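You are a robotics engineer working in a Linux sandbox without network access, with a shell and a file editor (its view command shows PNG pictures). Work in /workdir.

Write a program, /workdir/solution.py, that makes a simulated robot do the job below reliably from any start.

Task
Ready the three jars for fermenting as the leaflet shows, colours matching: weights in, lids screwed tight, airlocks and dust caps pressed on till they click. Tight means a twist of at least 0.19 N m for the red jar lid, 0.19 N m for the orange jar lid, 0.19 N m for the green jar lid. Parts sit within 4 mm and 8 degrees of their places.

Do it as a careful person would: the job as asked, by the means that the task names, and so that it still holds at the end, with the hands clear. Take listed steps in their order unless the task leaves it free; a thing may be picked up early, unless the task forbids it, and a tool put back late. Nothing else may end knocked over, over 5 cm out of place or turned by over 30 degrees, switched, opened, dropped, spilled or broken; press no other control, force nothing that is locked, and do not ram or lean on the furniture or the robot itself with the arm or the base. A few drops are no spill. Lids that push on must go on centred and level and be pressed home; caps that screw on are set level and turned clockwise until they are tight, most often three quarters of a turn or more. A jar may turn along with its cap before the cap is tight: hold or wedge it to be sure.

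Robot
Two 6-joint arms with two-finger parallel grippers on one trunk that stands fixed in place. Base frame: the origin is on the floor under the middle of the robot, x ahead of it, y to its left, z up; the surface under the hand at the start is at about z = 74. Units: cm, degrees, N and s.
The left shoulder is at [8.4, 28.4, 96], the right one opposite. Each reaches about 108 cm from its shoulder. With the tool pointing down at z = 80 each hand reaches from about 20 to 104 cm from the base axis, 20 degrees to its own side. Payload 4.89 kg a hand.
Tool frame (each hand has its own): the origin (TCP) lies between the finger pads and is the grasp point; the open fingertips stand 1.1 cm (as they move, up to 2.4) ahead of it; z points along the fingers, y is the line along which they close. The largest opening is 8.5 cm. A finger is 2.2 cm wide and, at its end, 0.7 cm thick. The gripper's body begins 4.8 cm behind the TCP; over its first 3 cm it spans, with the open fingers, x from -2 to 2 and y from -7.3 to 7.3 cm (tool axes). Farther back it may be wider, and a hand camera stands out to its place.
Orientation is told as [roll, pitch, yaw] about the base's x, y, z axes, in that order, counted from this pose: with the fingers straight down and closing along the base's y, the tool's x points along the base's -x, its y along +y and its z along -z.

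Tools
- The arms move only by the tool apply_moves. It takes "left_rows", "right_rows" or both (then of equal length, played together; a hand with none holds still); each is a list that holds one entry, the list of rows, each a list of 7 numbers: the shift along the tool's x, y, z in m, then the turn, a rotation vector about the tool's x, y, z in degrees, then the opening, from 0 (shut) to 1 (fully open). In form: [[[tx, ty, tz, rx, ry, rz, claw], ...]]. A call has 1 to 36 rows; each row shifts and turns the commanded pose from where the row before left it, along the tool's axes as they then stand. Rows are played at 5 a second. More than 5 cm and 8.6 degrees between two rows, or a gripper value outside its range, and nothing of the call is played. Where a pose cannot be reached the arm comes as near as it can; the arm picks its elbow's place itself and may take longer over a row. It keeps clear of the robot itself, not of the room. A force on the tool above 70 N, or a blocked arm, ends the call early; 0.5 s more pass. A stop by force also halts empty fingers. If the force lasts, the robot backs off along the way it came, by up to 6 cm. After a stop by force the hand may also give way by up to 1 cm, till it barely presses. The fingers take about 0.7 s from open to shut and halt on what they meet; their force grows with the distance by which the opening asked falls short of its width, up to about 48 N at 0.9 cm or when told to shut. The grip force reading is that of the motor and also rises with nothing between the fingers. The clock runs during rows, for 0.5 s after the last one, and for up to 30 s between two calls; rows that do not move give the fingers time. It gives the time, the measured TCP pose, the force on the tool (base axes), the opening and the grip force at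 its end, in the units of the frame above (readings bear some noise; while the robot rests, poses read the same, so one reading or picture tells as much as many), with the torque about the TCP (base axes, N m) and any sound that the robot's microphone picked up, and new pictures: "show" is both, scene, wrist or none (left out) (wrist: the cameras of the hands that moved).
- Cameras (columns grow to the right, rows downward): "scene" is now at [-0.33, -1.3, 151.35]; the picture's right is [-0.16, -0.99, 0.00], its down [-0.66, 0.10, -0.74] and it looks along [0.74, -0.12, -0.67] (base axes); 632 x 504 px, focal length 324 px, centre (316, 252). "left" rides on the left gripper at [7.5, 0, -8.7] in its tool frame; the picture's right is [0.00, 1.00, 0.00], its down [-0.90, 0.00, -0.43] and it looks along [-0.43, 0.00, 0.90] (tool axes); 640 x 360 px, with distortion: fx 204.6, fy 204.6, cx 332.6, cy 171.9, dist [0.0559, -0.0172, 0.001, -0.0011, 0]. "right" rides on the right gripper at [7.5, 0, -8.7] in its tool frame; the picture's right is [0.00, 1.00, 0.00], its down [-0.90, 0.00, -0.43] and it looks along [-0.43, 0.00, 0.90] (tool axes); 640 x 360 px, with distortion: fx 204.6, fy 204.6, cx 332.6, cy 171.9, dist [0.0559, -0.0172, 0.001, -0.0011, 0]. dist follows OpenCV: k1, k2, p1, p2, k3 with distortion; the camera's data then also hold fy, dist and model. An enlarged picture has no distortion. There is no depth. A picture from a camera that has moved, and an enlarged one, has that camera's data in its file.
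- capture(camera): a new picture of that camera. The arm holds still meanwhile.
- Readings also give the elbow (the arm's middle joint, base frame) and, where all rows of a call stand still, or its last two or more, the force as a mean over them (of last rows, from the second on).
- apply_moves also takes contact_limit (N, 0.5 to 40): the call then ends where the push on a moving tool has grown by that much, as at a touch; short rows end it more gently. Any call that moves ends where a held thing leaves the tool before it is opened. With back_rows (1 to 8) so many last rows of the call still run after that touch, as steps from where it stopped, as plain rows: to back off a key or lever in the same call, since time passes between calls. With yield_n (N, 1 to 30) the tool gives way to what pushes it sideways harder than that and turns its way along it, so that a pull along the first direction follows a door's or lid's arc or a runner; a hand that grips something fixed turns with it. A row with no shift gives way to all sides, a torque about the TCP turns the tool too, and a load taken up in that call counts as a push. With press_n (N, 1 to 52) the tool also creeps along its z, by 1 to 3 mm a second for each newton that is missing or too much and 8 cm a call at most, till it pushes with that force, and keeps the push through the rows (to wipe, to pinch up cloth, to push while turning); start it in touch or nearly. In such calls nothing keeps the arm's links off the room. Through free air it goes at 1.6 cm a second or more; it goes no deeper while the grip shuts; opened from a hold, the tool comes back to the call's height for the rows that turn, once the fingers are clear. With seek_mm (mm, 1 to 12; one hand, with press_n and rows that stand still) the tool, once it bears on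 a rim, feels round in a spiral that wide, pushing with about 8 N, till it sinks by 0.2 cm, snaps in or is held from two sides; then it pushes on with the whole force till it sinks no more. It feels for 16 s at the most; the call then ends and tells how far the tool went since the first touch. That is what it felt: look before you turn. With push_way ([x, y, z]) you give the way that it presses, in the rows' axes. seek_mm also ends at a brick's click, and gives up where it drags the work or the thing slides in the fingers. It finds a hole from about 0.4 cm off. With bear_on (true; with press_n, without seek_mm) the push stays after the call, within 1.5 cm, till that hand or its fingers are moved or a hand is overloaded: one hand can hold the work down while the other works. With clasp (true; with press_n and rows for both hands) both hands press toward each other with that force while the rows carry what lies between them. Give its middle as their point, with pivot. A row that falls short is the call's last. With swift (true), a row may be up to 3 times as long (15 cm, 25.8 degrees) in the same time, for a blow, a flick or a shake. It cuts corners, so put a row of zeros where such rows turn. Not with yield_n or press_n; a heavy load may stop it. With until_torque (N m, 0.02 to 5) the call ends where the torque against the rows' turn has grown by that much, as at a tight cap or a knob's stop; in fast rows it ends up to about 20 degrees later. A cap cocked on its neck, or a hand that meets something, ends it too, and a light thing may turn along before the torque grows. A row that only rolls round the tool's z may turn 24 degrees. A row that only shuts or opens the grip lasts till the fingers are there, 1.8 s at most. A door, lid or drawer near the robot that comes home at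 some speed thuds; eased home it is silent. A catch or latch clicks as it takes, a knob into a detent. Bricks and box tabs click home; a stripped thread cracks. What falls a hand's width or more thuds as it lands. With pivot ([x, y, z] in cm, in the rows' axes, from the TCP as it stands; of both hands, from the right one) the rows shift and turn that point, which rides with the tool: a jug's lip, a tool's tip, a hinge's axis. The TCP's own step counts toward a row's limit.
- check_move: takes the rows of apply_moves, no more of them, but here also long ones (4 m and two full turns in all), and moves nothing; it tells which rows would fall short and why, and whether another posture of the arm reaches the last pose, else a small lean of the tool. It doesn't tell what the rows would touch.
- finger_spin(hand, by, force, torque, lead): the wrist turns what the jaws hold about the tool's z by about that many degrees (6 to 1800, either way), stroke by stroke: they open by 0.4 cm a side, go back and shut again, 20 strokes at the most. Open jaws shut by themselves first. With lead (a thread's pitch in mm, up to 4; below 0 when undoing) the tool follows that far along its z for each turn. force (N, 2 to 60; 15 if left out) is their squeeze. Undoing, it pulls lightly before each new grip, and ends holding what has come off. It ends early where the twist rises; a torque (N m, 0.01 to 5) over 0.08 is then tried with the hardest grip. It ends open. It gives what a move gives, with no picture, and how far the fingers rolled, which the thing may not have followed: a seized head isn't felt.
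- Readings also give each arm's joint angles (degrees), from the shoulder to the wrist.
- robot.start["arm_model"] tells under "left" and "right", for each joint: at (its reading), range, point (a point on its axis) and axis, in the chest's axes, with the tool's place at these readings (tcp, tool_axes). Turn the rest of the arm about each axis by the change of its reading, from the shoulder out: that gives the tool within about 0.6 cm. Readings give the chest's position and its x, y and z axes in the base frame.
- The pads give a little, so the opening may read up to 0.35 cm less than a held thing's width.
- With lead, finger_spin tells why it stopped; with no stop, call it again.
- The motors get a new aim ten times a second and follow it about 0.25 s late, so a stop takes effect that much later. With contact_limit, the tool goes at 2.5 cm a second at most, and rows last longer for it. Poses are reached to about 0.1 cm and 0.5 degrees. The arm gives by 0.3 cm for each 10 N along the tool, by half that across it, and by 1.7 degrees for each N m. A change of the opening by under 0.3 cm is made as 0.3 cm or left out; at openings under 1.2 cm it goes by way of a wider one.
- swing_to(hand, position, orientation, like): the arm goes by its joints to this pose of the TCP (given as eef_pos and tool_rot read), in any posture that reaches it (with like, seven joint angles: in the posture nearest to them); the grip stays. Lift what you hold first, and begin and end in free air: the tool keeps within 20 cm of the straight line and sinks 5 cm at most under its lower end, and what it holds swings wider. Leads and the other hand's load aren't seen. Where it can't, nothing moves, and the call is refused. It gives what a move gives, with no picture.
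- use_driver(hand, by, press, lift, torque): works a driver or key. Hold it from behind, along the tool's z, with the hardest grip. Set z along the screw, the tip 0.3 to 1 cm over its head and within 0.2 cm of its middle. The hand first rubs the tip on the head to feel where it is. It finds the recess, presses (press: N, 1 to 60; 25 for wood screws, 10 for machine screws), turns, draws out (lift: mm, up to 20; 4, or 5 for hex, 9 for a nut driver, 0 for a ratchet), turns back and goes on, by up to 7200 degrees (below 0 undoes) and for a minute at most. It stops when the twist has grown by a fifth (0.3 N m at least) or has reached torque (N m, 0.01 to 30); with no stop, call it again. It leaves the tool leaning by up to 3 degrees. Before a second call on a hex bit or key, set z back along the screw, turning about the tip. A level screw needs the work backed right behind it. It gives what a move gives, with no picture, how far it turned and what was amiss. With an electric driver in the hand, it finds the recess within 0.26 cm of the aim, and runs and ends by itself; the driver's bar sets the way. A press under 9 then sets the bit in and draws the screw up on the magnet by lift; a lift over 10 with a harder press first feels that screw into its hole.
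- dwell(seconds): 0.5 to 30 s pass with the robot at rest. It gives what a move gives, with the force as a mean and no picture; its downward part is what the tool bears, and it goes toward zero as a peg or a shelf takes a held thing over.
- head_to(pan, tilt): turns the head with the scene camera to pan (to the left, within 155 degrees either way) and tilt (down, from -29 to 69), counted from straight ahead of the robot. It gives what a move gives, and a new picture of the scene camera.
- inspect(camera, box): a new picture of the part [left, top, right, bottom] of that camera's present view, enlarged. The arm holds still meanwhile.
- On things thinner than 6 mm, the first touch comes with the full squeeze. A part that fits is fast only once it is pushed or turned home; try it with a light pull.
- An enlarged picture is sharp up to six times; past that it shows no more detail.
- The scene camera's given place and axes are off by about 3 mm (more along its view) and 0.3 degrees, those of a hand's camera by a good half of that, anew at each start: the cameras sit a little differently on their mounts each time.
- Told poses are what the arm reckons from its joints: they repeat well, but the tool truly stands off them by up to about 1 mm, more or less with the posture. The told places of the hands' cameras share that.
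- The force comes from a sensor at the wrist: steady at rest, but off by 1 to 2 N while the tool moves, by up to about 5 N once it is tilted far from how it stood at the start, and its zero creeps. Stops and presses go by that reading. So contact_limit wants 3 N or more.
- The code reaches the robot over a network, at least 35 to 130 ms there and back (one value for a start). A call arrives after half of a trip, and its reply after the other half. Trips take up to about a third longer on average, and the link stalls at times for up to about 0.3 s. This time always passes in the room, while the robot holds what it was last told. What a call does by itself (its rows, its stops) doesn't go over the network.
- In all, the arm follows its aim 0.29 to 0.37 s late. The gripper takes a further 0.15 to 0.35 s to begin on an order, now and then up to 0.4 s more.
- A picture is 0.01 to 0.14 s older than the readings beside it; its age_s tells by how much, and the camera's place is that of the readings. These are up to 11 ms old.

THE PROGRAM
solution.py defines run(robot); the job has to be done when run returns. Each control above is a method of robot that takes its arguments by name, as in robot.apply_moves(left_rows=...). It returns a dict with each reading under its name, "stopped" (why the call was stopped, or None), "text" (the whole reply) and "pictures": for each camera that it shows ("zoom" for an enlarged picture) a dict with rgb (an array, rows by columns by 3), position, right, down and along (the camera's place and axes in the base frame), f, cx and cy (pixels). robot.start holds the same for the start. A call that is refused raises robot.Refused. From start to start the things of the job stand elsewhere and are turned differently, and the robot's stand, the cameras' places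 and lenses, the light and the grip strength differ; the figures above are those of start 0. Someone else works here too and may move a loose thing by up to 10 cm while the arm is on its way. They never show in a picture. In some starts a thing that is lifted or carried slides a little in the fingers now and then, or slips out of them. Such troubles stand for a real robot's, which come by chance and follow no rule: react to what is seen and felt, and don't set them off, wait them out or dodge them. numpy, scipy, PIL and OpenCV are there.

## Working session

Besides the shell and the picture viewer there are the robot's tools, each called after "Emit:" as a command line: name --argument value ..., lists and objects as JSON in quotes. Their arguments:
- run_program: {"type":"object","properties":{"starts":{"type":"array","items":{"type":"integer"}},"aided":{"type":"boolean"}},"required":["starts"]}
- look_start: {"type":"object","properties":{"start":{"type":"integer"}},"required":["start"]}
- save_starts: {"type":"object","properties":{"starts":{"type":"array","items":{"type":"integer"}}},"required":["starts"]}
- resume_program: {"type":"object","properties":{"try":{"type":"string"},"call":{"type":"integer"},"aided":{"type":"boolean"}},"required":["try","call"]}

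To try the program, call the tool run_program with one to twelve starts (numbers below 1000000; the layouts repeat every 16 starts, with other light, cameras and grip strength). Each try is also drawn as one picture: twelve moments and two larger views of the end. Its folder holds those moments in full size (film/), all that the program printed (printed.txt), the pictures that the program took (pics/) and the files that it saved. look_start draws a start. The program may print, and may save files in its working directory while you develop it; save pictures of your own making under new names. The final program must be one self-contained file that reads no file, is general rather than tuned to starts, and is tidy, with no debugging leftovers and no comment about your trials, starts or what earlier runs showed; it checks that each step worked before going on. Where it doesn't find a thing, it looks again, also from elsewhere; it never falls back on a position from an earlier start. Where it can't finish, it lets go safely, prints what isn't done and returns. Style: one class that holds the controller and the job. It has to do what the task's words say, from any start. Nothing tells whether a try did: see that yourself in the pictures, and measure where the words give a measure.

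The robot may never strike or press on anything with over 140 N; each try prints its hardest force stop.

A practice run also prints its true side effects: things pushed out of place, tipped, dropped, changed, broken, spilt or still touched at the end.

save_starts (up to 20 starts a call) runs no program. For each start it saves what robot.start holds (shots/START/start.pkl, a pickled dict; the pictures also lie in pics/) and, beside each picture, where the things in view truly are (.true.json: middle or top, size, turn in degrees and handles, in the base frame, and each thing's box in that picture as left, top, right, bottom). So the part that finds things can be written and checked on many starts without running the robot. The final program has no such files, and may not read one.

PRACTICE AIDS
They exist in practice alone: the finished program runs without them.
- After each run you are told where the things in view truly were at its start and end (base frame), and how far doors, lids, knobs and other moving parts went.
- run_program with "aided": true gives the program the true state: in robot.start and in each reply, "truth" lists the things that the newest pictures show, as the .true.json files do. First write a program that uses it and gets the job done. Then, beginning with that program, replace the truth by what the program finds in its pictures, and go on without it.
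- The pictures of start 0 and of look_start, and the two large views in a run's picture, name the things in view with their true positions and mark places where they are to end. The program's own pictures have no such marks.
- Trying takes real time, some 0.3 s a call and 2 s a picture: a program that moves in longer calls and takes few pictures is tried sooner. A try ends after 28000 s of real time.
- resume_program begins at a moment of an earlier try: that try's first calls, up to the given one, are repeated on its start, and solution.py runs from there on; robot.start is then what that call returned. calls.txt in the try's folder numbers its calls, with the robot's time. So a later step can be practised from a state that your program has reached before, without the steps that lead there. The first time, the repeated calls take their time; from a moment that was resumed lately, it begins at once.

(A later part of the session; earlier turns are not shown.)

View /workdir/m1.png

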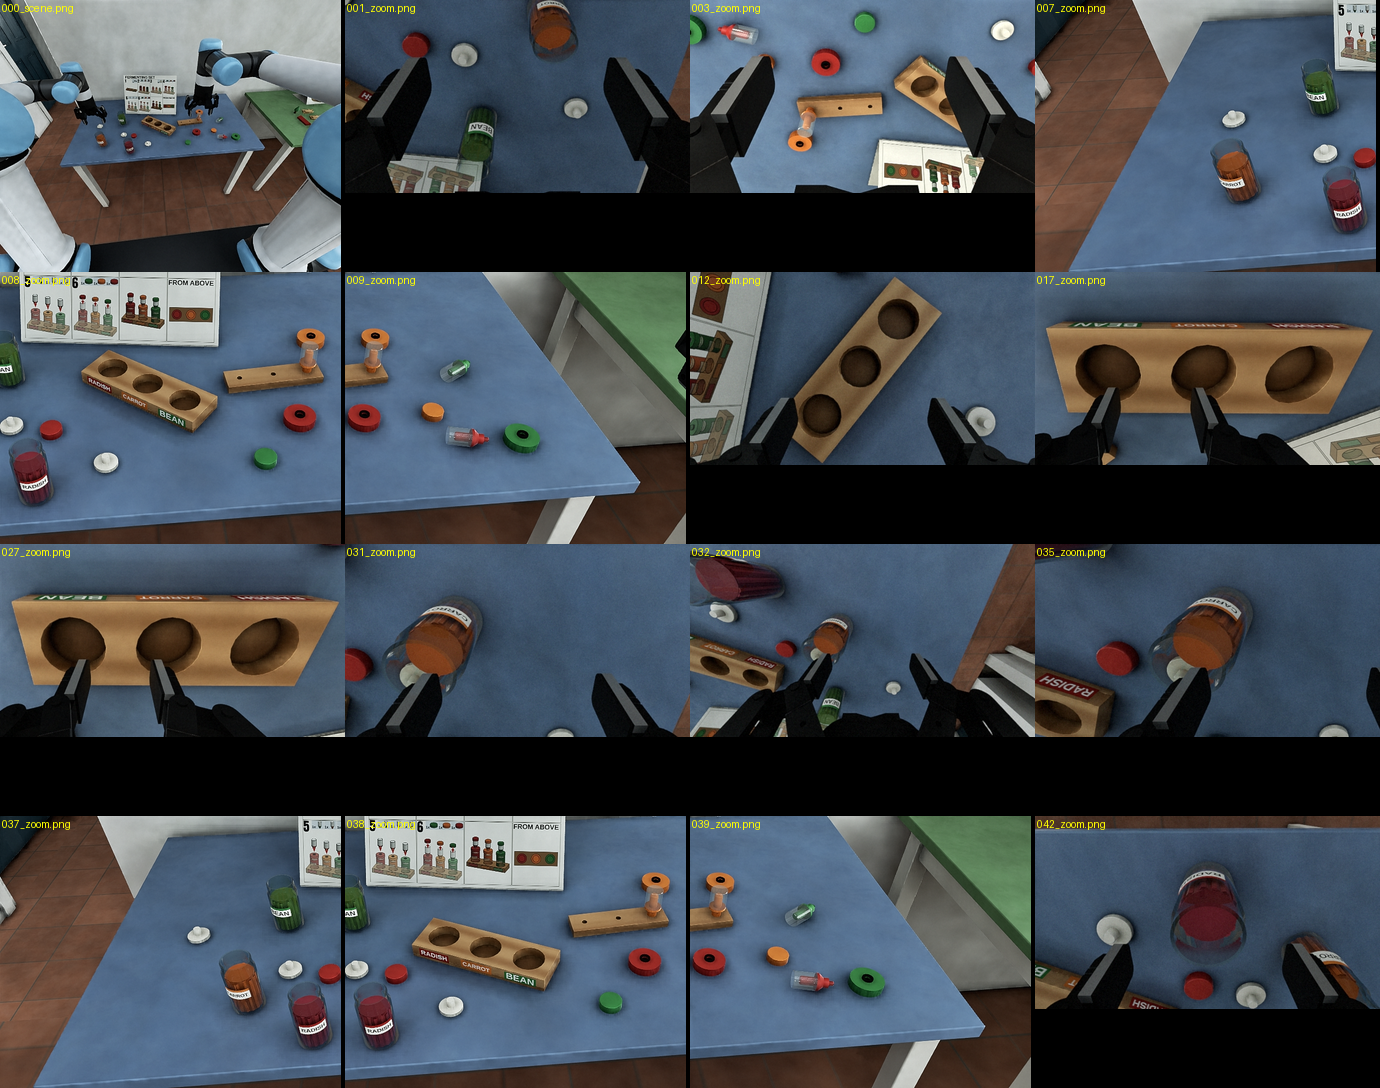

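```bash
cd /workdir && sed -n 812,1165p solution.py
```

```text
    # ---------------------------------------------------------------- planning

    def seated(self, kind, colour):
        """A part as it will sit on the jar of a colour."""
        stack = self.stacks[colour]
        below = [part for part in stack if part.kind != "weight"]
        place = below[-1].pos if below else self.holder.pos + POCKETS[colour] * self.holder.rot[:, 0]
        return Record(kind=kind, name="seat", colour=colour, rot=np.eye(3),
                      pos=np.append(place[:2], TABLE + SHAPES[kind].seat))

    def built_by(self, kind):
        """All that may stand in the holder by the time that a part of this kind is needed."""
        return [self.seated(stage, colour) for stage in STAGES[:STAGES.index(kind) + 1] for colour in COLOURS]

    def open_seats(self, part):
        """The colours of the jars that are ready for a part."""
        return [colour for colour, stack in self.stacks.items()
                if part.colour in (colour, "white") and len(stack) == STAGES.index(part.kind)]

    def jar_for(self, part):
        """The colour of the jar that a part is bound for."""
        return part.colour if part.colour in COLOURS else (*self.open_seats(part), "orange")[0]

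    def loose(self):
        """The parts that are known to lie about."""
        return [part for part in self.parts if part.pos is not None and part.stack is None]

    @staticmethod
    def grasp_poses(part, yaws, tilts, endwise=False):
        """Tool poses that hold a part where it rests, with the fingertips clear of the table."""
        shape, (height, width, depth) = SHAPES[part.kind], grip_on(part)
        poses = np.zeros((len(yaws), 5))
        poses[:, 3], poses[:, 4] = yaws, tilts
        along = frames(poses)[..., 2]
        if endwise:
            return moved(poses, middle(part) + (shape.radius - 0.2 - tip_reach(shape.height)) * along)
        pinch = part.pos + height * part.rot[:, 2]
        lowest = pinch[2] + depth * along[:, 2] - 0.6 * length(along[:, :2])
        poses[:, 2] = np.maximum(TABLE + 0.3 - lowest, 0)
        return moved(poses, pinch + (depth - tip_reach(width)) * along)

    @staticmethod
    def gripped(part, pos, rot):
        """A part's pose in the tool's axes, once the shutting fingers have lined it up."""
        load = in_tool(part, pos, rot)
        centre, axis = middle(load) * (1, 0, 1), load.rot[:, 2]
        load.rot = turn(X, -90 * np.sign(axis[1])) if abs(axis[1]) > 0.8 else turn(Y, 180 + attitude(load))
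        load.pos = centre - load.rot[:, 2] * SHAPES[part.kind].height / 2
        return load

    @staticmethod
    def hover_rise(part):
        """How far over its grasp the open hand waits and looks."""
        pinch = part.pos + grip_on(part)[0] * part.rot[:, 2]
        return max(4.2, (middle(part) + extents(part) - pinch)[2] + 2.5)

    def grasps(self, part, obstacles, price=lambda hand, tilt: 0, tried=TILTS):
        """The free grasps on a resting part, the best first.

        price gives the cost of going on with a hand at an attitude, or None where that can't be.
        A part on its side may be taken askew, and an airlock even by its ends (a skew near 90).
        """
        lying, rise, found = lean_of(part) % 180, self.hover_rise(part), []
        skews = (0,) if not lying else (0, 10, 25) + (70, 80, 90) * (part.kind == "airlock")
        for hand, skew in product(SIDES, skews):
            yaws = heading(part.rot[:, 2]) + np.unique(wrap(np.add.outer((0, 180), (-skew, skew))))
            yaws, tilts = np.transpose(list(product(yaws if lying else YAWS, tried)))
            endwise, slant = skew > 45, np.radians(min(skew, 90 - skew))
            poses = self.grasp_poses(part, yaws, tilts, endwise)
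            spare, poses[:, 3], _ = arm(hand, moved(poses, rise * UP))
            axes = part.rot[:, 2] @ frames(poses)
            attitudes = np.rint(np.degrees(np.arctan2(-axes[:, 0], -axes[:, 2])))
            costs = np.array([price(hand, 180 if endwise else tilt) for tilt in attitudes], float)
            costs += min(skew / 6, 12) + np.abs(tilts) / 20
            costs += np.abs(poses[:, 3]) / 150 + 1 / (0.5 + np.abs(spare))
            costs += sum(4 * (length(poses - failed) < 8) for failed in self.failed_grasps)
            keep = np.isfinite(costs) & (spare > 0)
            if not keep.any():
                continue
            poses, costs = poses[keep], costs[keep]
            width = SHAPES[part.kind].height if endwise else grip_on(part)[1]
            span = (width + FINGER * np.sin(slant)) / np.cos(slant)
            slacks = np.minimum([1.4, 0.9, 0.45], (8.5 - span) / 2)
            column = np.concatenate([moved(poses, height * UP) for height in (0, 2, rise)])
            gaps = np.array([clearance(hand, column, span + 2 * slack, None, obstacles).reshape(3, -1).min(0)
                             for slack in slacks])
            gaps = np.minimum(gaps, clearance(hand, poses, width, None, obstacles))
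            risks = np.where(gaps > 0.15, 2.5 / np.maximum(gaps, 0.15) + 1.5 / slacks[:, None], np.inf)
            found += [Record(hand=hand, pose=pose, endwise=endwise, width=width, cost=cost + risk.min(),
                             opening=span + 2 * slacks[risk.argmin()])
                      for pose, cost, risk in zip(poses, costs, risks.T) if np.isfinite(risk.min())]
        return sorted(found, key=lambda grasp: grasp.cost)

    @staticmethod
    def releases(hand, load, centre, tilt, rise, peek, obstacles):
        """The free ways to bring a load's middle down to a place and let go, the best first.

        Each begins at a pose that is higher by rise, and aside by peek to clear the camera's view.
        """
        poses, width = np.array([(0, 0, 0, yaw, tilt) for yaw in YAWS]), load.width
        poses = moved(poses, centre - frames(poses) @ middle(load))
        looks = moved(poses, rise * UP + peek * turn(UP, YAWS) @ X)
        spare, looks[:, 3], _ = arm(hand, looks)
        if (spare < 0).all():
            return []
        poses[:, 3] = arm(hand, poses)[1]
        column = np.concatenate([poses, moved(poses, rise / 2 * UP), moved(poses, (rise - 1.2) * UP)])
        gaps = clearance(hand, column, min(width + 1.2, 8.5), None, obstacles).reshape(3, -1).min(0)
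        gaps = np.minimum(gaps, clearance(hand, looks, width, load, obstacles) - 0.4)
        found = [Record(pose=pose, look=look, cost=2.5 / gap + 1 / (0.5 + room) + abs(pose[3]) / 150)
                 for pose, look, gap, room in zip(poses, looks, gaps, spare)
                 if gap > 0.4 and abs(pose[3] - look[3]) < 1]
        return sorted(found, key=lambda release: release.cost)

    def mountings(self, hand, load, colour):
        """The ways to mount a held part on the jar of a colour, the best first."""
        shape, tilt = SHAPES[load.kind], attitude(load)
        if abs(load.rot[1, 2]) > 0.8 or not shape.tilts[0] <= tilt <= shape.tilts[2]:
            return []
        obstacles = self.things(self.holder, load.part, *self.stacks[colour])
        rise, peek = shape.entry + 2.2 + JAR_SLIDE * (load.kind == "jar"), 3 if tilt < 20 else 0
        return self.releases(hand, load, middle(self.seated(load.kind, colour)), tilt, rise, peek, obstacles)

    def mounting_price(self, part, colour):
        """A function that gives the cost of mounting a part with a hand at a tilt, or None."""
        @cache
        def price(hand, tilt):
            seated = copy_of(self.seated(part.kind, colour), part=part, width=grip_on(part)[1])
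            pose = self.grasp_poses(seated, [0], [tilt])[0]
            for way in self.mountings(hand, self.gripped(seated, pose[:3], frames(pose)), colour):
                return way.cost + abs(tilt - SHAPES[part.kind].tilts[1]) / 10
            return None
        return price

    def fastening(self, part):
        """A hand and a pose to hold a mounted lid, or to set the fingertips on another part's top."""
        shape, obstacles = SHAPES[part.kind], self.things(self.holder, *self.stacks[part.stack])
        for tilt in (0,) if part.kind == "lid" else (0, 10, -10, 20, -20):
            pose = self.grasp_poses(part, [0], [tilt])[0]
            if part.kind != "lid":
                pose[:3] = part.pos + shape.height * UP - tip_reach(shape.radius) * frames(pose)[:, 2]
            load = copy_of(in_tool(part, pose[:3], frames(pose)), width=grip_on(part)[1])
            ways = [copy_of(way, hand=hand) for hand in SIDES
                    for way in self.releases(hand, load, middle(part), tilt, 3, 0, obstacles)]
            if ways:
                return min(ways, key=lambda way: way.cost + length(way.look - self.pose(way.hand)) / 30)
        raise RuntimeError(f"no hand can get over the {part.name}")

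    def free_spots(self, part, start, goal, lying):
        """Places to put a part down on its way from start to goal, the best first."""
        spots = self.table_spots(8)
        shape = SHAPES[part.kind]
        room = np.min([distance(thing, spots + UP) for thing in self.things(part) + self.kept_clear], 0)
        room -= max(shape.radius, shape.height / 2 if lying else 0)
        costs = (length(spots - start) + length(spots - goal)) / 10 + 12 / np.clip(room, 1, 6)
        costs += np.maximum(self.stretch(spots) - 82, 0) / 3 + 1.5 * ~self.on_table(spots, 13)
        usable = (room > 1.5) & (length((spots - start)[:, :2]) > 3)
        return spots[usable][np.argsort(costs[usable])]

    def stopover(self, part, colour, holds, start):
        """Of the holds (hand, load), the first that can put a part down where it is easy to mount
        from, with the way to do so; failing that, where a hand can at least take it up well."""
        obstacles, coming = self.things(part), self.built_by(part.kind)
        price = self.mounting_price(part, colour)
        spots = self.free_spots(part, start, self.seated(part.kind, colour).pos, setting_down(holds[0][1])[1])
        for onward, limit in ((price, 11), (price, 99), (lambda hand, tilt: 0, 6), (None, 0)):
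            for spot in spots[:250]:
                for number, (hand, load) in enumerate(holds):
                    tilt, lean = setting_down(load)
                    centre = middle(resting(part, spot, 0, lean))
                    ways = self.releases(hand, load, centre, tilt, 4, 0, obstacles)
                    for way in ways[::2] if lean else ways[:1]:
                        put = in_base(load, way.pose[:3], frames(way.pose))
                        if not onward or any(grasp.cost < limit
                                             for grasp in self.grasps(put, obstacles + coming, onward)):
                            return number, way
        return None, None

    def choose_grasp(self, part, colour, aside):
        """The grasp to take a part with: one that can mount it unless it is only to be put aside,
        else one that can bring it to a better place. None if it can't be taken as things stand."""
        obstacles = self.things(part)
        direct = [] if aside else self.grasps(part, obstacles, self.mounting_price(part, colour))
        if direct and direct[0].cost < 14:
            return copy_of(direct[0], direct=True)
        lean = 0 if part.kind == "airlock" else lean_of(part)

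        def righting(hand, tilt):
            return abs(lean - 45 - abs(tilt)) / 3 if lean else 0

        grasps = self.grasps(part, obstacles, righting) or self.grasps(part, obstacles, righting, FINE_TILTS)
        if direct and all(direct[0].cost < grasp.cost + 12 for grasp in grasps):
            return copy_of(direct[0], direct=True)
        sorts = {}
        for grasp in grasps:
            load = copy_of(self.gripped(part, grasp.pose[:3], frames(grasp.pose)), width=grasp.width)
            if grasp.cost < grasps[0].cost + 3:
                sorts.setdefault((grasp.hand, round(attitude(load))), (grasp, load))
        if not sorts:
            return None
        choice = list(sorts.values())[:3]
        number, way = self.stopover(part, colour, [(grasp.hand, load) for grasp, load in choice], part.pos)
        return way and copy_of(choice[number][0], direct=False, cost=choice[number][0].cost + 12)

    def room_for(self, part, grasp, obstacles):
        """How far the hand keeps from some obstacles as it comes down to a grasp on a part."""
        column = moved(grasp.pose, np.outer((0, 2, self.hover_rise(part)), UP))
        return clearance(grasp.hand, column, grasp.opening, None, obstacles).min()

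    def gets_walled_in(self, part):
        """Whether all good grasps on a loose part will be cramped by the time that it is needed."""
        grasps, coming = self.grasps(part, self.things(*self.loose())), self.built_by(part.kind)
        good = [grasp for grasp in grasps if grasp.cost < grasps[0].cost + 4]
        return bool(good) and all(self.room_for(part, grasp, coming) < 1.5 for grasp in good)

    def blockers(self, part):
        """The fewest loose parts that keep a hand from a part; the hand's room there is kept clear."""
        options = [([other for other in self.loose()
                     if other is not part and self.room_for(part, grasp, [other]) < 0.4], grasp.pose)
                   for grasp in self.grasps(part, self.things(*self.loose()))[:60]]
        if not options:
            return []
        others, pose = min(options, key=lambda option: len(option[0]))
        hand = pose[:3] + gripper_balls(8.5)[:, :3] @ frames(pose).T
        self.kept_clear.append(self.box_round("room", hand, TABLE, TABLE + 5))
        return others

    def headroom(self):
        """How high over the table to travel, so as to pass over any loose thing wherever it is."""
        heights = [surface(part)[:, 2].max() - TABLE for part in self.loose()]
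        heights += [SHAPES[part.kind].height for part in self.missing()]
        return max(heights + [HOLDER[2]]) + 1.2

    def hazards(self):
        """What a travelling arm keeps off: the known things, and the seats at which a part got lost."""
        lost = [(part.last_seen, self.seated(part.kind, colour)) for part in self.missing()
                for colour in self.open_seats(part) if part.last_seen is not None]
        return self.things() + [seat for place, seat in lost if length((place - seat.pos)[:2]) < 5]

    def route(self, hand, goal, width, load):
        """Poses to pass on a free way to the goal, found on a roadmap that is checked as needed."""
        ends = np.array([self.pose(hand), goal])
        ends[:, 3] = arm(hand, ends)[1]
        obstacles, base = self.hazards(), ARM_BASE * (1, -SIDES[hand], 1)
        nodes = [moved(end, rise * UP + pull * (base - end[:3]) * (1, 1, 0)) * (1, 1, 1, 1, keep)
                 for end in ends for rise in (0, 4, 9, 15, 22) for pull in (0, 0.05, 0.15) for keep in (1, 0)]
        nodes += [moved(end, -back * frames(end)[:, 2]) for end in ends for back in (5, 12)]
        spread = self.chance.normal(size=(150, 5)) * (10, 10, 11, 20, 15)
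        spread[:, 2] = np.abs(spread[:, 2])
        nodes = np.unique(np.concatenate([nodes, np.linspace(*ends, 150) + spread]).round(3), axis=0)

        def room(poses, low=0.0):
            gaps = clearance(hand, poses, width, load, obstacles, low)
            if load and load.kind == "jar":
                slid = copy_of(load, pos=load.pos - JAR_SLIDE * load.rot[:, 2])
                gaps = np.minimum(gaps, clearance(hand, poses, width, slid, obstacles, -JAR_SLIDE))
            return gaps

        at_ends, headroom = room(ends), self.headroom()

        def free(poses, margin):
            away = length(poses[:, None, :2] - ends[:, :2])
            needed = np.where(away < 3, np.minimum(at_ends - 0.1, margin), margin).min(1)
            low = np.interp(away.min(1), (2, 3, 5), (0, 4, headroom))
            spare, yaws, _ = arm(hand, poses)
            return ((room(poses, low) >= needed) & (np.abs(yaws - poses[:, 3]) < 1)
                    & ((spare > 0) | (length(poses[:, None] - ends).min(1) < 1.5)))

        for margin in (2.0, 0.8):
            stops = np.concatenate([ends, nodes[free(nodes, margin)]])
            spans = length((stops[:, None] - stops) * (1, 1, 1.3, 0.2, 0.3))
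            costs, checked = spans + 3, set()
            for _ in range(600):
                total, previous = dijkstra(costs, indices=0, return_predecessors=True)
                if np.isinf(total[1]):
                    break
                path = [1]
                while path[0] != 0:
                    path.insert(0, previous[path[0]])
                for a, b in set(zip(path, path[1:])) - checked:
                    between = np.linspace(stops[a], stops[b], 3 + int(spans[a, b] / 1.2))[1:-1]
                    if not free(between, margin).all():
                        costs[a, b] = costs[b, a] = np.inf
                        break
                    checked.add((a, b))
                else:
                    return stops[path]
        raise RuntimeError(f"the {hand} arm has no free way")

    def viewpoint(self, target, facing=None):
        """A hand and a free pose from which its camera looks down on a point, or at an upright face."""
        best = (np.inf, None, None)
        poses = np.array([(0, 0, 0, yaw, tilt) for yaw in YAWS for tilt in TILTS])
        sight = frames(poses) @ CAMERA_SIGHT
        for hand, away in product(SIDES, (22, 28, 36)):
            tried = moved(poses, target - away * sight - frames(poses) @ CAMERA_PLACE)
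            wanted = -UP if facing is None else -(UP + facing) / np.sqrt(2)
            costs = 10 * length(sight - wanted) + away / 10 + np.abs(arm(hand, tried)[1]) / 100
            costs[clearance(hand, tried, 8.5, None, self.hazards(), self.headroom() + 2) < 2.5] = np.inf
            best = min(best, (costs.min(), hand, tried[costs.argmin()]), key=lambda option: option[0])
        if best[1] is None:
            raise RuntimeError("no camera can be brought to look there")
        return best[1:]

    def holder_goal(self):
        """The nearest pose of the holder at which an upright hand reaches all its pockets, and the
        parts that are in the way there."""
        holder, best = self.holder, (np.inf, None, None)
        shifts = np.array([(x, y, 0) for x in np.arange(-20, 6, 0.5) for y in np.arange(-15, 15.5, 0.5)])
        for swing in (0, -6, 6, -12, 12, -19, 19, -26, 26, -45, 45):
            rot = turn(UP, swing) @ holder.rot
            pockets = holder.pos + shifts[:, None] + np.outer(list(POCKETS.values()), rot[:, 0])
            tried = shifts[(self.stretch(pockets).max(1) < 88.8) & self.on_table(pockets, 9).all(1)]
            costs = length(tried) + abs(swing) / 12 + 4 * (length(tried) > 4.5) + 4 * (abs(swing) > 26)
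            blocked = []
            for thing in self.things(holder):
                if thing.kind in SHAPES:
                    points = load_balls(thing)[:, :3]
                else:
                    box = corners(thing)
                    points = np.concatenate([np.linspace(box[i], box[(i + 1) % 4], 20) for i in range(4)])
                points[:, 2] = TABLE + 1
                needed = min(2.2 if thing.kind == "airlock" else 1.2, distance(holder, points).min() - 0.05)
                gaps = [distance(copy_of(holder, rot=turn(UP, t * swing) @ holder.rot),
                                 points - t * tried[:, None]).min(1) for t in (0.33, 0.67, 1)]
                blocked.append((thing, np.min(gaps, 0) < needed))
                costs[blocked[-1][1]] += 3.5 if thing.kind in SHAPES else np.inf
            if len(costs) and costs.min() < best[0]:
                best = (costs.min(), copy_of(holder, pos=holder.pos + tried[costs.argmin()], rot=rot),
                        [thing for thing, hits in blocked if hits[costs.argmin()]])
        if best[1] is None:
            raise RuntimeError("there is no room for the holder within reach")
        return best[1:]

    def holder_carry(self, goal):
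        """A hand and the poses that carry the holder to its goal by the wood between two pockets."""
        holder, best = self.holder, (np.inf, None, None)
        swing = wrap(heading(goal.rot[:, 0]) - heading(holder.rot[:, 0]))
        for hand, web, flip, tilt in product(SIDES, (-4.25, 4.25), (-90, 90), range(-32, 33, 8)):
            poses = np.array([(*(place.pos + web * place.rot[:, 0] + 1.5 * UP),
                               heading(holder.rot[:, 0]) + flip + turned, tilt)
                              for place, turned in ((holder, 0), (goal, swing))])
            along = frames(poses)[..., 2]
            poses = moved(poses, 0.7 * along * (1, 1, 0) - tip_reach(WEB) * along)
            way = np.concatenate([np.linspace(*poses, 6), moved(poses, 4.5 * UP)])
            spare, yaws, _ = arm(hand, way)
            gap = clearance(hand, way, WEB + 2, None, self.things(holder)).min()
            if gap > 0.5 and np.ptp(yaws) < 90:
                cost = abs(tilt) / 8 + 2 / gap + 1 / (0.5 + spare.min()) + abs(yaws[0]) / 150
                best = min(best, (cost, hand, poses), key=lambda option: option[0])
        return best[1:]

    # ---------------------------------------------------------------- moving
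```

```bash
cd /workdir && sed -n 1505,1777p solution.py
```

```text
        if part.tumbled:
            self.look_over(part)

    # ---------------------------------------------------------------- mounting

    def find_seat(self, view, colour):
        """Refines the place of what the next part goes into or onto."""
        below = [self.holder] + [part for part in self.stacks[colour] if part.kind != "weight"]
        fitted, support = self.fit_resting(view, below[-1], 0.25)
        if support > 0.55:
            self.place(below[-1], fitted)
        return support > 0.55

    def line_up(self, colour):
        """Brings the held part over its seat and sees both; gives the tool's yaw there, or None if
        the part can't be mounted as it is held."""
        hand, kind = self.load.hand, self.load.kind
        for attempt in range(4):
            ways = self.mountings(hand, self.load, colour)
            if not ways:
                return None
            seat = self.seated(kind, colour)
            self.travel(hand, ways[0].look)
            view = self.look(hand, surface(self.held(), seat), 3 if kind == "jar" else 1.8)
            slid = self.check_load(view)
            if not self.find_seat(view, colour):
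                view = self.look(hand, surface(self.holder), 8)
                if not self.refind(view, self.holder):
                    self.search(view, self.holder)
            elif not slid:
                return ways[0].pose[3]
        raise RuntimeError(f"the seat of the {self.load.name} isn't to be seen clearly")

    def insert(self, colour, yaw, asides):
        """Lowers the held part into its seat, trying a little aside if it lands on the rim."""
        hand, shape = self.load.hand, SHAPES[self.load.kind]
        seat = self.seated(self.load.kind, colour).pos
        pose = np.array([0, 0, 0, yaw, attitude(self.load)])
        pose = moved(pose, seat - frames(pose) @ self.load.pos)
        for aside in asides:
            self.glide(hand, moved(pose, aside + (shape.entry + 0.7) * UP), 1)
            error = (seat + aside - self.held().pos) * (1, 1, 0)
            down = np.arange(0, shape.entry + 1.3, 0.2)[:, None] * UP
            self.follow(hand, moved(self.pose(hand), error - down), contact_limit=3.5)
            if self.load.kind == "airlock":
                self.press(hand, 12, 4)
            if self.held().pos[2] < seat[2] + min(shape.entry - 0.42, 0.8):
                return True
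            self.rise(hand, 1.2)
        self.rise(hand, 1.5)
        return False

    def press_home(self, hand, forces):
        """Presses down ever harder till it clicks, unless the fingers slide."""
        start = self.frame(hand)[0][2]
        for force in forces:
            if not self.clicked and self.frame(hand)[0][2] > start - 0.5:
                self.press(hand, force, 4)
        self.press(hand, 3, 3)

    def leave_weight(self, idle):
        """Lets go of a weight in a jar's mouth, where the fingers have little room. If they jam there,
        so that the tool bears more than its idle reading, the jar is set back and they open afresh."""
        load, hand = self.load, self.load.hand
        seated = self.pose(hand)
        for slack in (0.24, 0.24, 0.18, 0.18, 0.12):
            self.let_go(slack, 1)
            if self.burden(hand) < idle + 1.7:
                return self.rise(hand, 3.2)
            self.glide(hand, seated, 0.2)
            self.grip(hand, 0)
            self.load = load
        self.rise(hand, 5)
        raise RuntimeError("the fingers jam in the jar's mouth")

    def mount(self, colour):
        """Mounts the held part on the jar of a colour; tells whether it can be, as it is held."""
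        hand, part, seat = self.load.hand, self.load.part, self.seated(self.load.kind, colour)
        self.clicked = False
        for asides in ([0 * X], [0 * X, *circle(0, 0.17, 4)[0]], circle(0, 0.3, 6)[0]):
            yaw, idle = self.line_up(colour), self.burden(hand)
            if yaw is None:
                return False
            if self.insert(colour, yaw, asides):
                break
        else:
            raise RuntimeError(f"the {part.name} doesn't go into its seat")
        if part.kind in PUSH_FITS:
            self.press_home(hand, (17, 22, 27))
        if part.kind == "weight":
            self.leave_weight(idle)
        else:
            self.let_go(1.4, self.hover_rise(seat))
        part.fast = self.clicked if part.kind in PUSH_FITS else part.kind != "lid"
        self.confirm(hand, part, colour)
        return True

    def confirm(self, hand, part, colour):
        """Makes sure by a look that a part sits on its jar."""
        if part.stack:
            self.stacks[colour].pop()
        seat = self.seated(part.kind, colour)
        part.pos, part.stack, part.last_seen = None, None, seat.pos
        if not self.find_seated(self.look(hand, surface(seat)), part, colour):
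            part.tumbled = True
            raise RuntimeError(f"the {part.name} doesn't sit in its place")

    def bears(self, hand, torque, idle, angle, force):
        """Turns a lid on slowly; tells whether the twist rose by a torque over its idle reading."""
        torque += max(idle - self.state[hand + "_moment"][2], 0)
        return self.roll(hand, min(self.roll_room(hand), angle), 2, press_n=force, until_torque=torque)

    def screw_down(self, hand, lid):
        """Screws a lid tight, wedging its jar in the pocket by pressing on it."""
        wide = self.opening[hand]
        for stroke in range(5):
            self.roll(hand, self.roll_room(hand) - 334, 23)
            self.glide(hand, self.grasp_poses(lid, [self.pose(hand)[3]], [0])[0], 0.45, contact_limit=5)
            idle = self.state[hand + "_moment"][2]
            self.grip(hand, 0)
            holds = abs(self.width(hand) - grip_on(lid)[1]) < 0.25
            stiff = holds and self.roll(hand, 295, 16, press_n=12, until_torque=0.12)
            if stiff and stroke == 0:  # too soon: the lid may sit cocked on the neck
                self.roll(hand, self.roll_room(hand) - 334, 16, press_n=12)
            elif stiff or holds and stroke > 1:
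                lid.fast = all(self.bears(hand, TIGHT, idle, angle, 22 + 2 * stroke) for angle in (36, 16))
                self.bears(hand, SNUG, idle, 10, 27)
            self.grip(hand, wide)
            if lid.fast or not holds:
                break

    def fasten(self, part):
        """Screws a mounted lid tight, or presses on an airlock's or cap's top till it clicks."""
        way, self.clicked = self.fastening(part), False
        if part.kind == "lid":
            self.travel(way.hand, way.look, grip_on(part)[1] + 1.4)
            self.screw_down(way.hand, part)
        else:
            self.travel(way.hand, way.look, 1.4 * SHAPES[part.kind].radius)
            if self.glide(way.hand, moved(way.pose, -0.6 * UP), 0.25, contact_limit=4):
                self.press_home(way.hand, (30, 40, 52, 52))
                part.pushes += 1
        self.rise(way.hand, 3.5)
        part.fast |= self.clicked and part.kind in PUSH_FITS
        self.confirm(way.hand, part, part.stack)
        if not part.fast and part.pushes > 2:
            print(f"No click was heard from the {part.name}, but it sits in its place and goes no deeper.")
            part.fast = True
        if not part.fast:
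            raise RuntimeError(f"the {part.name} isn't fast yet")

    # ---------------------------------------------------------------- the job

    def shift(self, part):
        """Moves a loose part to a free place, or else a neighbour that keeps the hands from it."""
        queue = [part]
        for thing in queue:
            grasp = self.choose_grasp(thing, self.jar_for(thing), aside=True)
            if grasp:
                thing.mishaps += 1
                self.take(thing, grasp)
                return self.put_aside(self.jar_for(thing))
            queue += [other for other in self.blockers(thing) if all(other is not q for q in queue)]
        raise RuntimeError(f"no hand can get at the {part.name}")

    def fetch_holder(self):
        """One step toward having the holder where an upright hand reaches all its pockets."""
        goal, blockers = self.holder_goal()
        self.kept_clear = [goal]
        if blockers:
            return self.shift(blockers[0])
        hand, poses = self.holder_carry(goal)
        if hand is None:
            nearest = min(self.loose(), key=lambda part: part.mishaps + distance(self.holder, part.pos))
            return self.shift(nearest)
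        self.travel(hand, moved(poses[0], 4.5 * UP), WEB + 2)
        before = self.holder.pos
        view = self.look(hand, surface(self.holder))
        if not self.refind(view, self.holder) or length(self.holder.pos - before) > 0.6:
            self.search(view, self.holder)
            raise RuntimeError("the holder has moved")
        poses = moved(poses, self.holder.pos - before)
        if not self.glide(hand, poses[0], 0.45, contact_limit=5):
            self.grip(hand, 0)
            if abs(self.width(hand) - WEB) < 0.6:
                self.rise(hand, 0.6)
                self.glide(hand, moved(poses[1], 0.6 * UP), 0.5, contact_limit=8)
                self.glide(hand, moved(self.pose(hand), -UP), 0.12, contact_limit=4)
                self.place(self.holder, goal)
            self.grip(hand, WEB + 1.2)
        self.rise(hand, 4.5)
        view = self.look(hand, surface(self.holder))
        return self.refind(view, self.holder) or self.search(view, self.holder)

    def holder_in_reach(self):
        return all(self.stretch(self.seated("jar", colour).pos) < 89.4 for colour in COLOURS)

    def advance(self, kind):
        """One step toward having a part of this kind on every jar."""
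        for part in self.parts:
            if part.stack and not part.fast:
                return self.fasten(part)
        options = [(grasp.cost + 3 * part.mishaps, part, colour, grasp)
                   for part in self.loose() if part.kind == kind for colour in self.open_seats(part)
                   for grasp in [self.choose_grasp(part, colour, aside=False) or Record(cost=np.inf)]]
        if not options:
            return self.seek(kind)
        cost, part, colour, grasp = min(options, key=lambda option: option[0])
        if np.isinf(cost):
            self.look_over(part)
            return part.pos is not None and self.shift(part)
        for other in self.loose() if grasp.direct and kind != "weight" else []:
            if other is not part and distance(self.holder, other.pos) < 25 and self.gets_walled_in(other):
                return self.shift(other)
        part.mishaps += 1
        self.take(part, grasp)
        part.mishaps -= 1
        if not (grasp.direct and self.mount(colour)):
            self.put_aside(colour)

    def persist(self, step, finished):
        """Repeats a step till its aim is reached, looking round afresh after each mishap."""
        mishaps, unsure = 0, False
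        for _ in range(40):
            if finished():
                return
            try:
                if self.load:
                    self.put_aside(self.jar_for(self.load))
                if unsure:
                    self.recover()
                missing = len(self.missing())
                if not finished():
                    step()
                unsure = len(self.missing()) > missing
            except (RuntimeError, self.robot.Refused) as mishap:
                mishaps, unsure = mishaps + 1, True
                if mishaps > 12:
                    raise
                print(f"Trying again: {mishap}.")
        raise RuntimeError("the work makes no headway")

    def undone(self, *kinds):
        return [part.name for part in self.parts if part.kind in kinds and not (part.stack and part.fast)]

    def withdraw(self):
        """Sets down what is still held and takes both hands away."""
        if self.load:
            with suppress(RuntimeError, self.robot.Refused):
                self.put_aside(self.jar_for(self.load))
        if self.load:
            with suppress(RuntimeError, self.robot.Refused):
                hand, drop = self.load.hand, self.held().pos[2] - TABLE + 1
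                self.glide(hand, moved(self.pose(hand), -drop * UP), 0.4, contact_limit=4)
                self.let_go(1.2, 6)
        for hand in SIDES:
            with suppress(RuntimeError, self.robot.Refused):
                self.park(hand)

    def run(self):
        try:
            self.get_bearings()
            self.persist(self.fetch_holder, self.holder_in_reach)
            for kind in STAGES:
                self.kept_clear = []
                self.persist(lambda: self.advance(kind), lambda: not self.undone(kind))
        except (RuntimeError, LookupError, self.robot.Refused) as trouble:
            print(f"Giving up: {trouble}. Not done: {', '.join(self.undone(*STAGES))}.")
        self.withdraw()


def run(robot):
    JarSetter(robot).run()
```

```bash
cd /workdir && sed -n 240,372p solution.py; sed -n 458,484p solution.py; ls; cat dev.py | head -60
```

```text
def tip_reach(width):
    """How far the fingertips stand ahead of the TCP at an opening."""
    return np.sqrt(5.75 ** 2 - (width / 2 - 0.57) ** 2) - 3.3


def frames(poses):
    """The tool's axes at a pose, or at each of many."""
    return turn(UP, poses[..., 3]) @ turn(Y, -poses[..., 4]) @ DOWNWARD


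def moved(poses, shift):
    """Poses shifted without turning."""
    shift = np.asarray(shift, float)
    return poses + np.concatenate([shift, 0 * shift[..., :2]], -1)


def arm(hand, poses):
    """For each pose: the reach to spare (below 0 if the arm can't take the pose), the yaw counted
    within the last joint's range, and balls (x, y, z, radius) that enclose wrist and forearm."""
    side, rot = SIDES[hand], frames(poses)
    base = ARM_BASE * (1, -side, 1)
    wrist = poses[:, :3] - TOOL_LENGTH * rot[..., 2] - base
    span = np.maximum(length(wrist[:, :2]), WRIST_ASIDE)
    swing = heading(wrist.T) - side * np.degrees(np.arcsin(WRIST_ASIDE / span))
    ahead, across = turn(UP, swing) @ X, turn(UP, swing) @ Y
    link = np.cross(rot[..., 2], across)
    bend = length(link)
    link /= bend[:, None] + 1e-9
    end = wrist - WRIST_LINK * link - side * WRIST_ASIDE * across
    spare = UPPER_ARM + FOREARM - length(end)
    cosine = (length(end) ** 2 + UPPER_ARM ** 2 - FOREARM ** 2) / (2 * UPPER_ARM * length(end))
    rise = np.arctan2(end[:, 2], (end * ahead).sum(1)) + np.arccos(np.clip(cosine, -1, 1))
    elbow = UPPER_ARM * (np.cos(rise)[:, None] * ahead + np.sin(rise)[:, None] * UP)
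    rolled_out = (rot[..., 0] * link).sum(1) > np.cos(np.radians(7))
    folded_back = side * (rot[..., 2] * across).sum(1) < -0.81
    spare[rolled_out | folded_back | (bend < 0.4) | (span < 36)] = -1
    joint = wrist - WRIST_LINK * link
    centres = [wrist, joint, (joint + end) / 2, *(end + (elbow - end) * t for t in (0, 0.2, 0.4, 0.6))]
    balls = np.insert(np.stack(centres, 1) + base, 3, 6.0, axis=2)
    return spare - 0.4, swing + wrap(poses[:, 3] - swing), balls


def gripper_balls(width):
    """Balls (x, y, z, radius) that enclose the gripper and its camera, in the tool's axes."""
    half, tip = width / 2, tip_reach(width)
    side = [(x, half + 0.33, tip - 0.33, 0.33) for x in (-0.4, 0.4)]
    side += [(x, half + 0.33, tip - back, 0.33) for x in (-0.8, 0.8) for back in (0.75, 1.5, 2.3, 3.2)]
    side += [(x, half + 0.85, tip - back, 0.48) for x in (-0.35, 0.35) for back in (1.1, 2, 2.9, 3.7)]
    links = [*np.linspace((half + 2.2, tip - 5.1), (6.1, -6.6 - 0.28 * width), 4),
             *np.linspace((half + 1.1, tip - 4.4), (1.5, -7), 3)]
    side += [(x, y, z, 1.0) for x in (-1, 1) for y, z in links]
    side += [(0, 1.5, -6.8, 2), (0, 4.2, -9.3, 2.2), (7.7, 0.7, -9.5, 1.5), (8.4, 0.7, -10.7, 1.5)]
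    body = [(0, 0, z, 4.1) for z in (-11, -14, -17, -20)] + [(-3.8, 0, -10, 2.5), (5.8, 0, -12, 1.6)]
    return np.array(side + [(x, -y, z, radius) for x, y, z, radius in side] + body)


def load_balls(load):
    """Points all over a held part, as balls without size, in the tool's axes."""
    points = [circle(height, np.interp(height, (low, high), (below, above)), 12)[0]
              for low, high, below, above, _ in SHAPES[load.kind].layers
              for height in np.linspace(low, high, 2 + int((high - low) / 2))]
    return np.insert(load.pos + np.concatenate(points) @ load.rot.T, 3, 0, axis=1)


def clearance(hand, poses, width, load, obstacles, low=0.0):
    """For each pose, how far arm, gripper and load keep from the obstacles (up to 3 cm).

    It is below 0 also for a pose out of reach, or where anything is less than low over the table.
    """
    spare, _, links = arm(hand, poses)
    gaps = np.where(spare < 0, -1.0, 3.0)
    valid = np.flatnonzero(spare >= 0)
    if not len(valid):
        return gaps
    balls = gripper_balls(width)
    if load is not None:
        balls = np.concatenate([balls, load_balls(load)])
    centres = poses[valid, None, :3] + balls[:, :3] @ np.swapaxes(frames(poses[valid]), 1, 2)
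    centres = np.concatenate([centres, links[valid, :, :3]], 1)
    radii = np.concatenate([balls[:, 3], links[0, :, 3]])
    x, y, bottoms = centres[..., 0].copy(), centres[..., 1].copy(), centres[..., 2] - radii
    gaps[valid] = np.minimum(3, bottoms[:, radii > 0.5].min(1) - TABLE)
    gaps[valid[bottoms.min(1) < TABLE + np.broadcast_to(low, len(poses))[valid] - 0.05]] = -1
    for thing in obstacles:
        centre, extent = middle(thing), extents(thing) + 3
        rows, columns = np.nonzero((bottoms < centre[2] + extent[2])
                                   & (np.abs(x - centre[0]) < extent[0] + radii)
                                   & (np.abs(y - centre[1]) < extent[1] + radii))
        if len(rows):
            np.minimum.at(gaps, valid[rows], distance(thing, centres[rows, columns]) - radii[columns])
    return gaps


def in_tool(thing, pos, rot):
    """A thing's pose in the axes of a tool."""
    return copy_of(thing, pos=(thing.pos - pos) @ rot, rot=rot.T @ thing.rot)


def in_base(load, pos, rot):
    """A held thing's pose in the base frame."""
    return copy_of(load, pos=pos + rot @ load.pos, rot=rot @ load.rot)


def attitude(load):
    """The tilt of the tool at which a held part stands upright."""
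    return np.degrees(np.arctan2(-load.rot[0, 2], -load.rot[2, 2]))


def lean_of(thing):
    """0 for a part that stands, 90 for one on its side, more for one that is upside down."""
    lean = np.degrees(np.arccos(np.clip(thing.rot[2, 2], -1, 1)))
    return min(SHAPES[thing.kind].grips, key=lambda rest: abs(rest - lean))


def grip_on(part):
    """Height and width of the grip on a resting part, and how far the fingertips reach past."""
    return SHAPES[part.kind].grips[lean_of(part)]


def setting_down(load):
    """The tool's tilt and the part's lean for putting a held part down: an airlock on its side,
    the others upright if that can be, else so that they tip upright or can be taken afresh."""
    upright = attitude(load)
    if abs(load.rot[1, 2]) > 0.8:
        return 0, 90
    if load.kind != "airlock" and -67 < upright < (67 if load.kind == "jar" else 52):
        return upright, 0
    lean = 90 if load.kind in ("airlock", "jar") or abs(upright) > 110 else abs(upright) - 45
    return upright - np.copysign(lean, upright), lean


def kindred(colour):
class JarSetter:
    """Sees the table, plans for both arms, moves them and does the job."""

    def __init__(self, robot):
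        self.robot = robot
        self.state = dict(robot.start)
        self.opening = {hand: min(self.state[hand + "_width"], 8.5) for hand in SIDES}
        self.camera_error = {camera: np.zeros(3) for camera in ("scene", *SIDES)}
        self.balance = {}
        self.scene = self.table = self.load = None
        self.leaflet = Record(pos=None)
        self.rack, self.holder = (
            Record(kind=kind, name=kind, colour="wood", size=size, pos=None, tumbled=False)
            for kind, size in (("rack", RACK), ("holder", HOLDER)))
        sorts = [(kind, f"{colour} {kind}", colour)
                 for kind in ("jar", "lid", "cap", "airlock") for colour in COLOURS]
        sorts += [("weight", f"{rank} weight", "white") for rank in ("first", "second", "third")]
        self.parts = [Record(kind=kind, name=name, colour=colour, pos=None, stack=None, mishaps=0,
                             pushes=0, last_seen=None, tumbled=False, fast=kind in ("jar", "weight"))
                      for kind, name, colour in sorts]
        self.stacks = {colour: [] for colour in COLOURS}
        self.kept_clear, self.failed_grasps = [], []
        self.clicked = False
        self.chance = np.random.default_rng(0)

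    # ---------------------------------------------------------------- pictures

bench.py
build.sh
dev.py
e1.py
e10.py
e11.py
e12.py
e13.py
e14.py
e15.py
e16.py
e17.py
e18.py
e19.py
e2.py
e20.py
e3.py
e4.py
e5.py
e6.py
e7.py
e8.py
e9.py
ed.py
elib.py
final_v1.py
final_v2.py
final_v3.py
final_v4.py
fl.py
jit.py
lay.py
lg.sh
m1.png
m2.png
main.py
mc.py
mkresume.py
mont.py
o1.txt
o2.txt
p1.py
p2.py
p3.py
pics
pr.sh
runs
shots
sim.py
solution.py
src
start0
t1.py
t10.py
t11.py
t12.py
t13.py
t14.py
t15.py
t16.py
t17.py
t18.py
t19.py
t2.py
t20.py
t21.py
t22.py
t23.py
t24.py
t25.py
t26.py
t27.py
t3.py
t4.py
t5.py
t6.py
t7.py
t8.py
t9.py
u.py
v
vf.py


# ======================= development only =======================
import pickle, time, traceback, copy, builtins
np.set_printoptions(precision=2, suppress=True, linewidth=200)
_log = []
def log(*a): _log.append(' '.join(map(str, a)))
def print(*a):
    log('PRINT', *a)
    if not a[0].startswith('Trying'): builtins.print(a[0][:700] if 'File' in a[0] else a[0][:100])
def tname(t):
    if t.kind == 'weight': return 'pickling weight'
    if t.kind == 'holder': return 'jar holder'
    if t.kind == 'jar': return {'red': 'radish', 'orange': 'carrot', 'green': 'bean'}[t.colour] + ' jar'
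    return t.colour + {'lid': ' jar lid', 'cap': ' dust cap', 'airlock': ' airlock'}.get(t.kind, '?')
class Proxy:
    def __init__(s, r): s.r = r; s.start = r.start; s.Refused = r.Refused; s.n = 0; s.truth = []; s.zooms = 0; s.last = None
    def __getattr__(s, k):
        def f(**kw):
            s.n += 1; r = getattr(s.r, k)(**kw); s.last = r
            if k == 'inspect': s.zooms += 1
            t = r.get('truth')
            if t and r.get('pictures'): s.truth = t['things'] if isinstance(t, dict) else t
            return r
        return f
class Dev(JarSetter):
    fits = []; marks = {}
    def err(s, t):
        c = [x for x in s.robot.truth if x['name'] == tname(t)]
        if not c: return ''
        x = min(c, key=lambda x: length(x['centre'] - middle(t)))
        return f"err {middle(t) - x['centre']} tilt {np.degrees(np.arccos(np.clip(t.rot[2,2],-1,1))):.1f}/{x['tilt']}"
    def snapshot(s): return pickle.dumps({k: v for k, v in vars(s).items() if k not in ('robot', 'scene', 'state')} | dict(state={k: v for k, v in s.state.items() if k.startswith(('left', 'right'))}))
    def play(s, hand, rows, **o):
        r = super().play(hand, rows, **o); d = s.state
        extra = [l[:200] for l in d['text'].split('\n') if not l.startswith(('left_', 'right_', 'chest', 'head pan', 'time_s')) and 'joints allow' not in l and 'stops so far' not in l]
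        import sys
        f = sys._getframe(1)
        while f.f_code.co_name in ('follow',): f = f.f_back
        log(f"  #{s.robot.n} t{d['time_s']} {f.f_code.co_name} {hand[0]} n{len(rows)}", s.pose(hand), 'F', d[hand + '_ft_force'], 'M', d[hand + '_moment'], 'w', d[hand + '_width'], d[hand + '_grip_force'], {k: v for k, v in o.items() if k != 'push_way'} or '', ' / '.join(extra).replace('the force on the tool changed by as much as was asked','TOUCH'))
        return r
    def fit(s, view, thing, shifts, turns=(), pivot=None):
        f, q = super().fit(view, thing, shifts, turns, pivot)
        import sys
        fr = sys._getframe(1)
        while fr.f_code.co_name in ('fit_resting', '<genexpr>'): fr = fr.f_back
        if view.camera != 'scene':
            s.fits.append(dict(by=fr.f_code.co_name, zoom=s.robot.zooms - 1, view={k: v for k, v in vars(view).items() if k not in ('rgb', 'tints', 'shades')}, args=pickle.dumps((thing, shifts, turns, pivot)), out=pickle.dumps(f), q=q, me=s.snapshot(), truth=s.robot.truth, n=s.robot.n))
            log(f"  fit{len(s.fits)-1} z{s.robot.zooms-1} {fr.f_code.co_name} {thing.name} q{q:.2f} d{middle(f) - middle(thing)}", s.err(f), ('prior ' + s.err(thing)) if pivot is not None else '')
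        return f, q
    def take(s, p, g):
        log(f"TAKE {p.name} {middle(p)} {g.hand} {g.pose} open {g.opening:.1f} cost {g.cost:.1f} direct {g.direct}"); return super().take(p, g)
    def advance(s, kind):
        s.marks[s.robot.n] = s.snapshot(), pickle.dumps({k: v for k, v in vars(s.scene).items() if k not in ('rgb', 'tints', 'shades')}); log('ADVANCE', kind, 'call', s.robot.n); return super().advance(kind)
    def mount(s, c):
        log('MOUNT', s.load.name, c); return super().mount(c)
    def put_aside(s, *a):
        log('ASIDE', s.load.name); return super().put_aside(*a)
    def label_votes(s, v):
        r = super().label_votes(v); log('votes', r); return r
```

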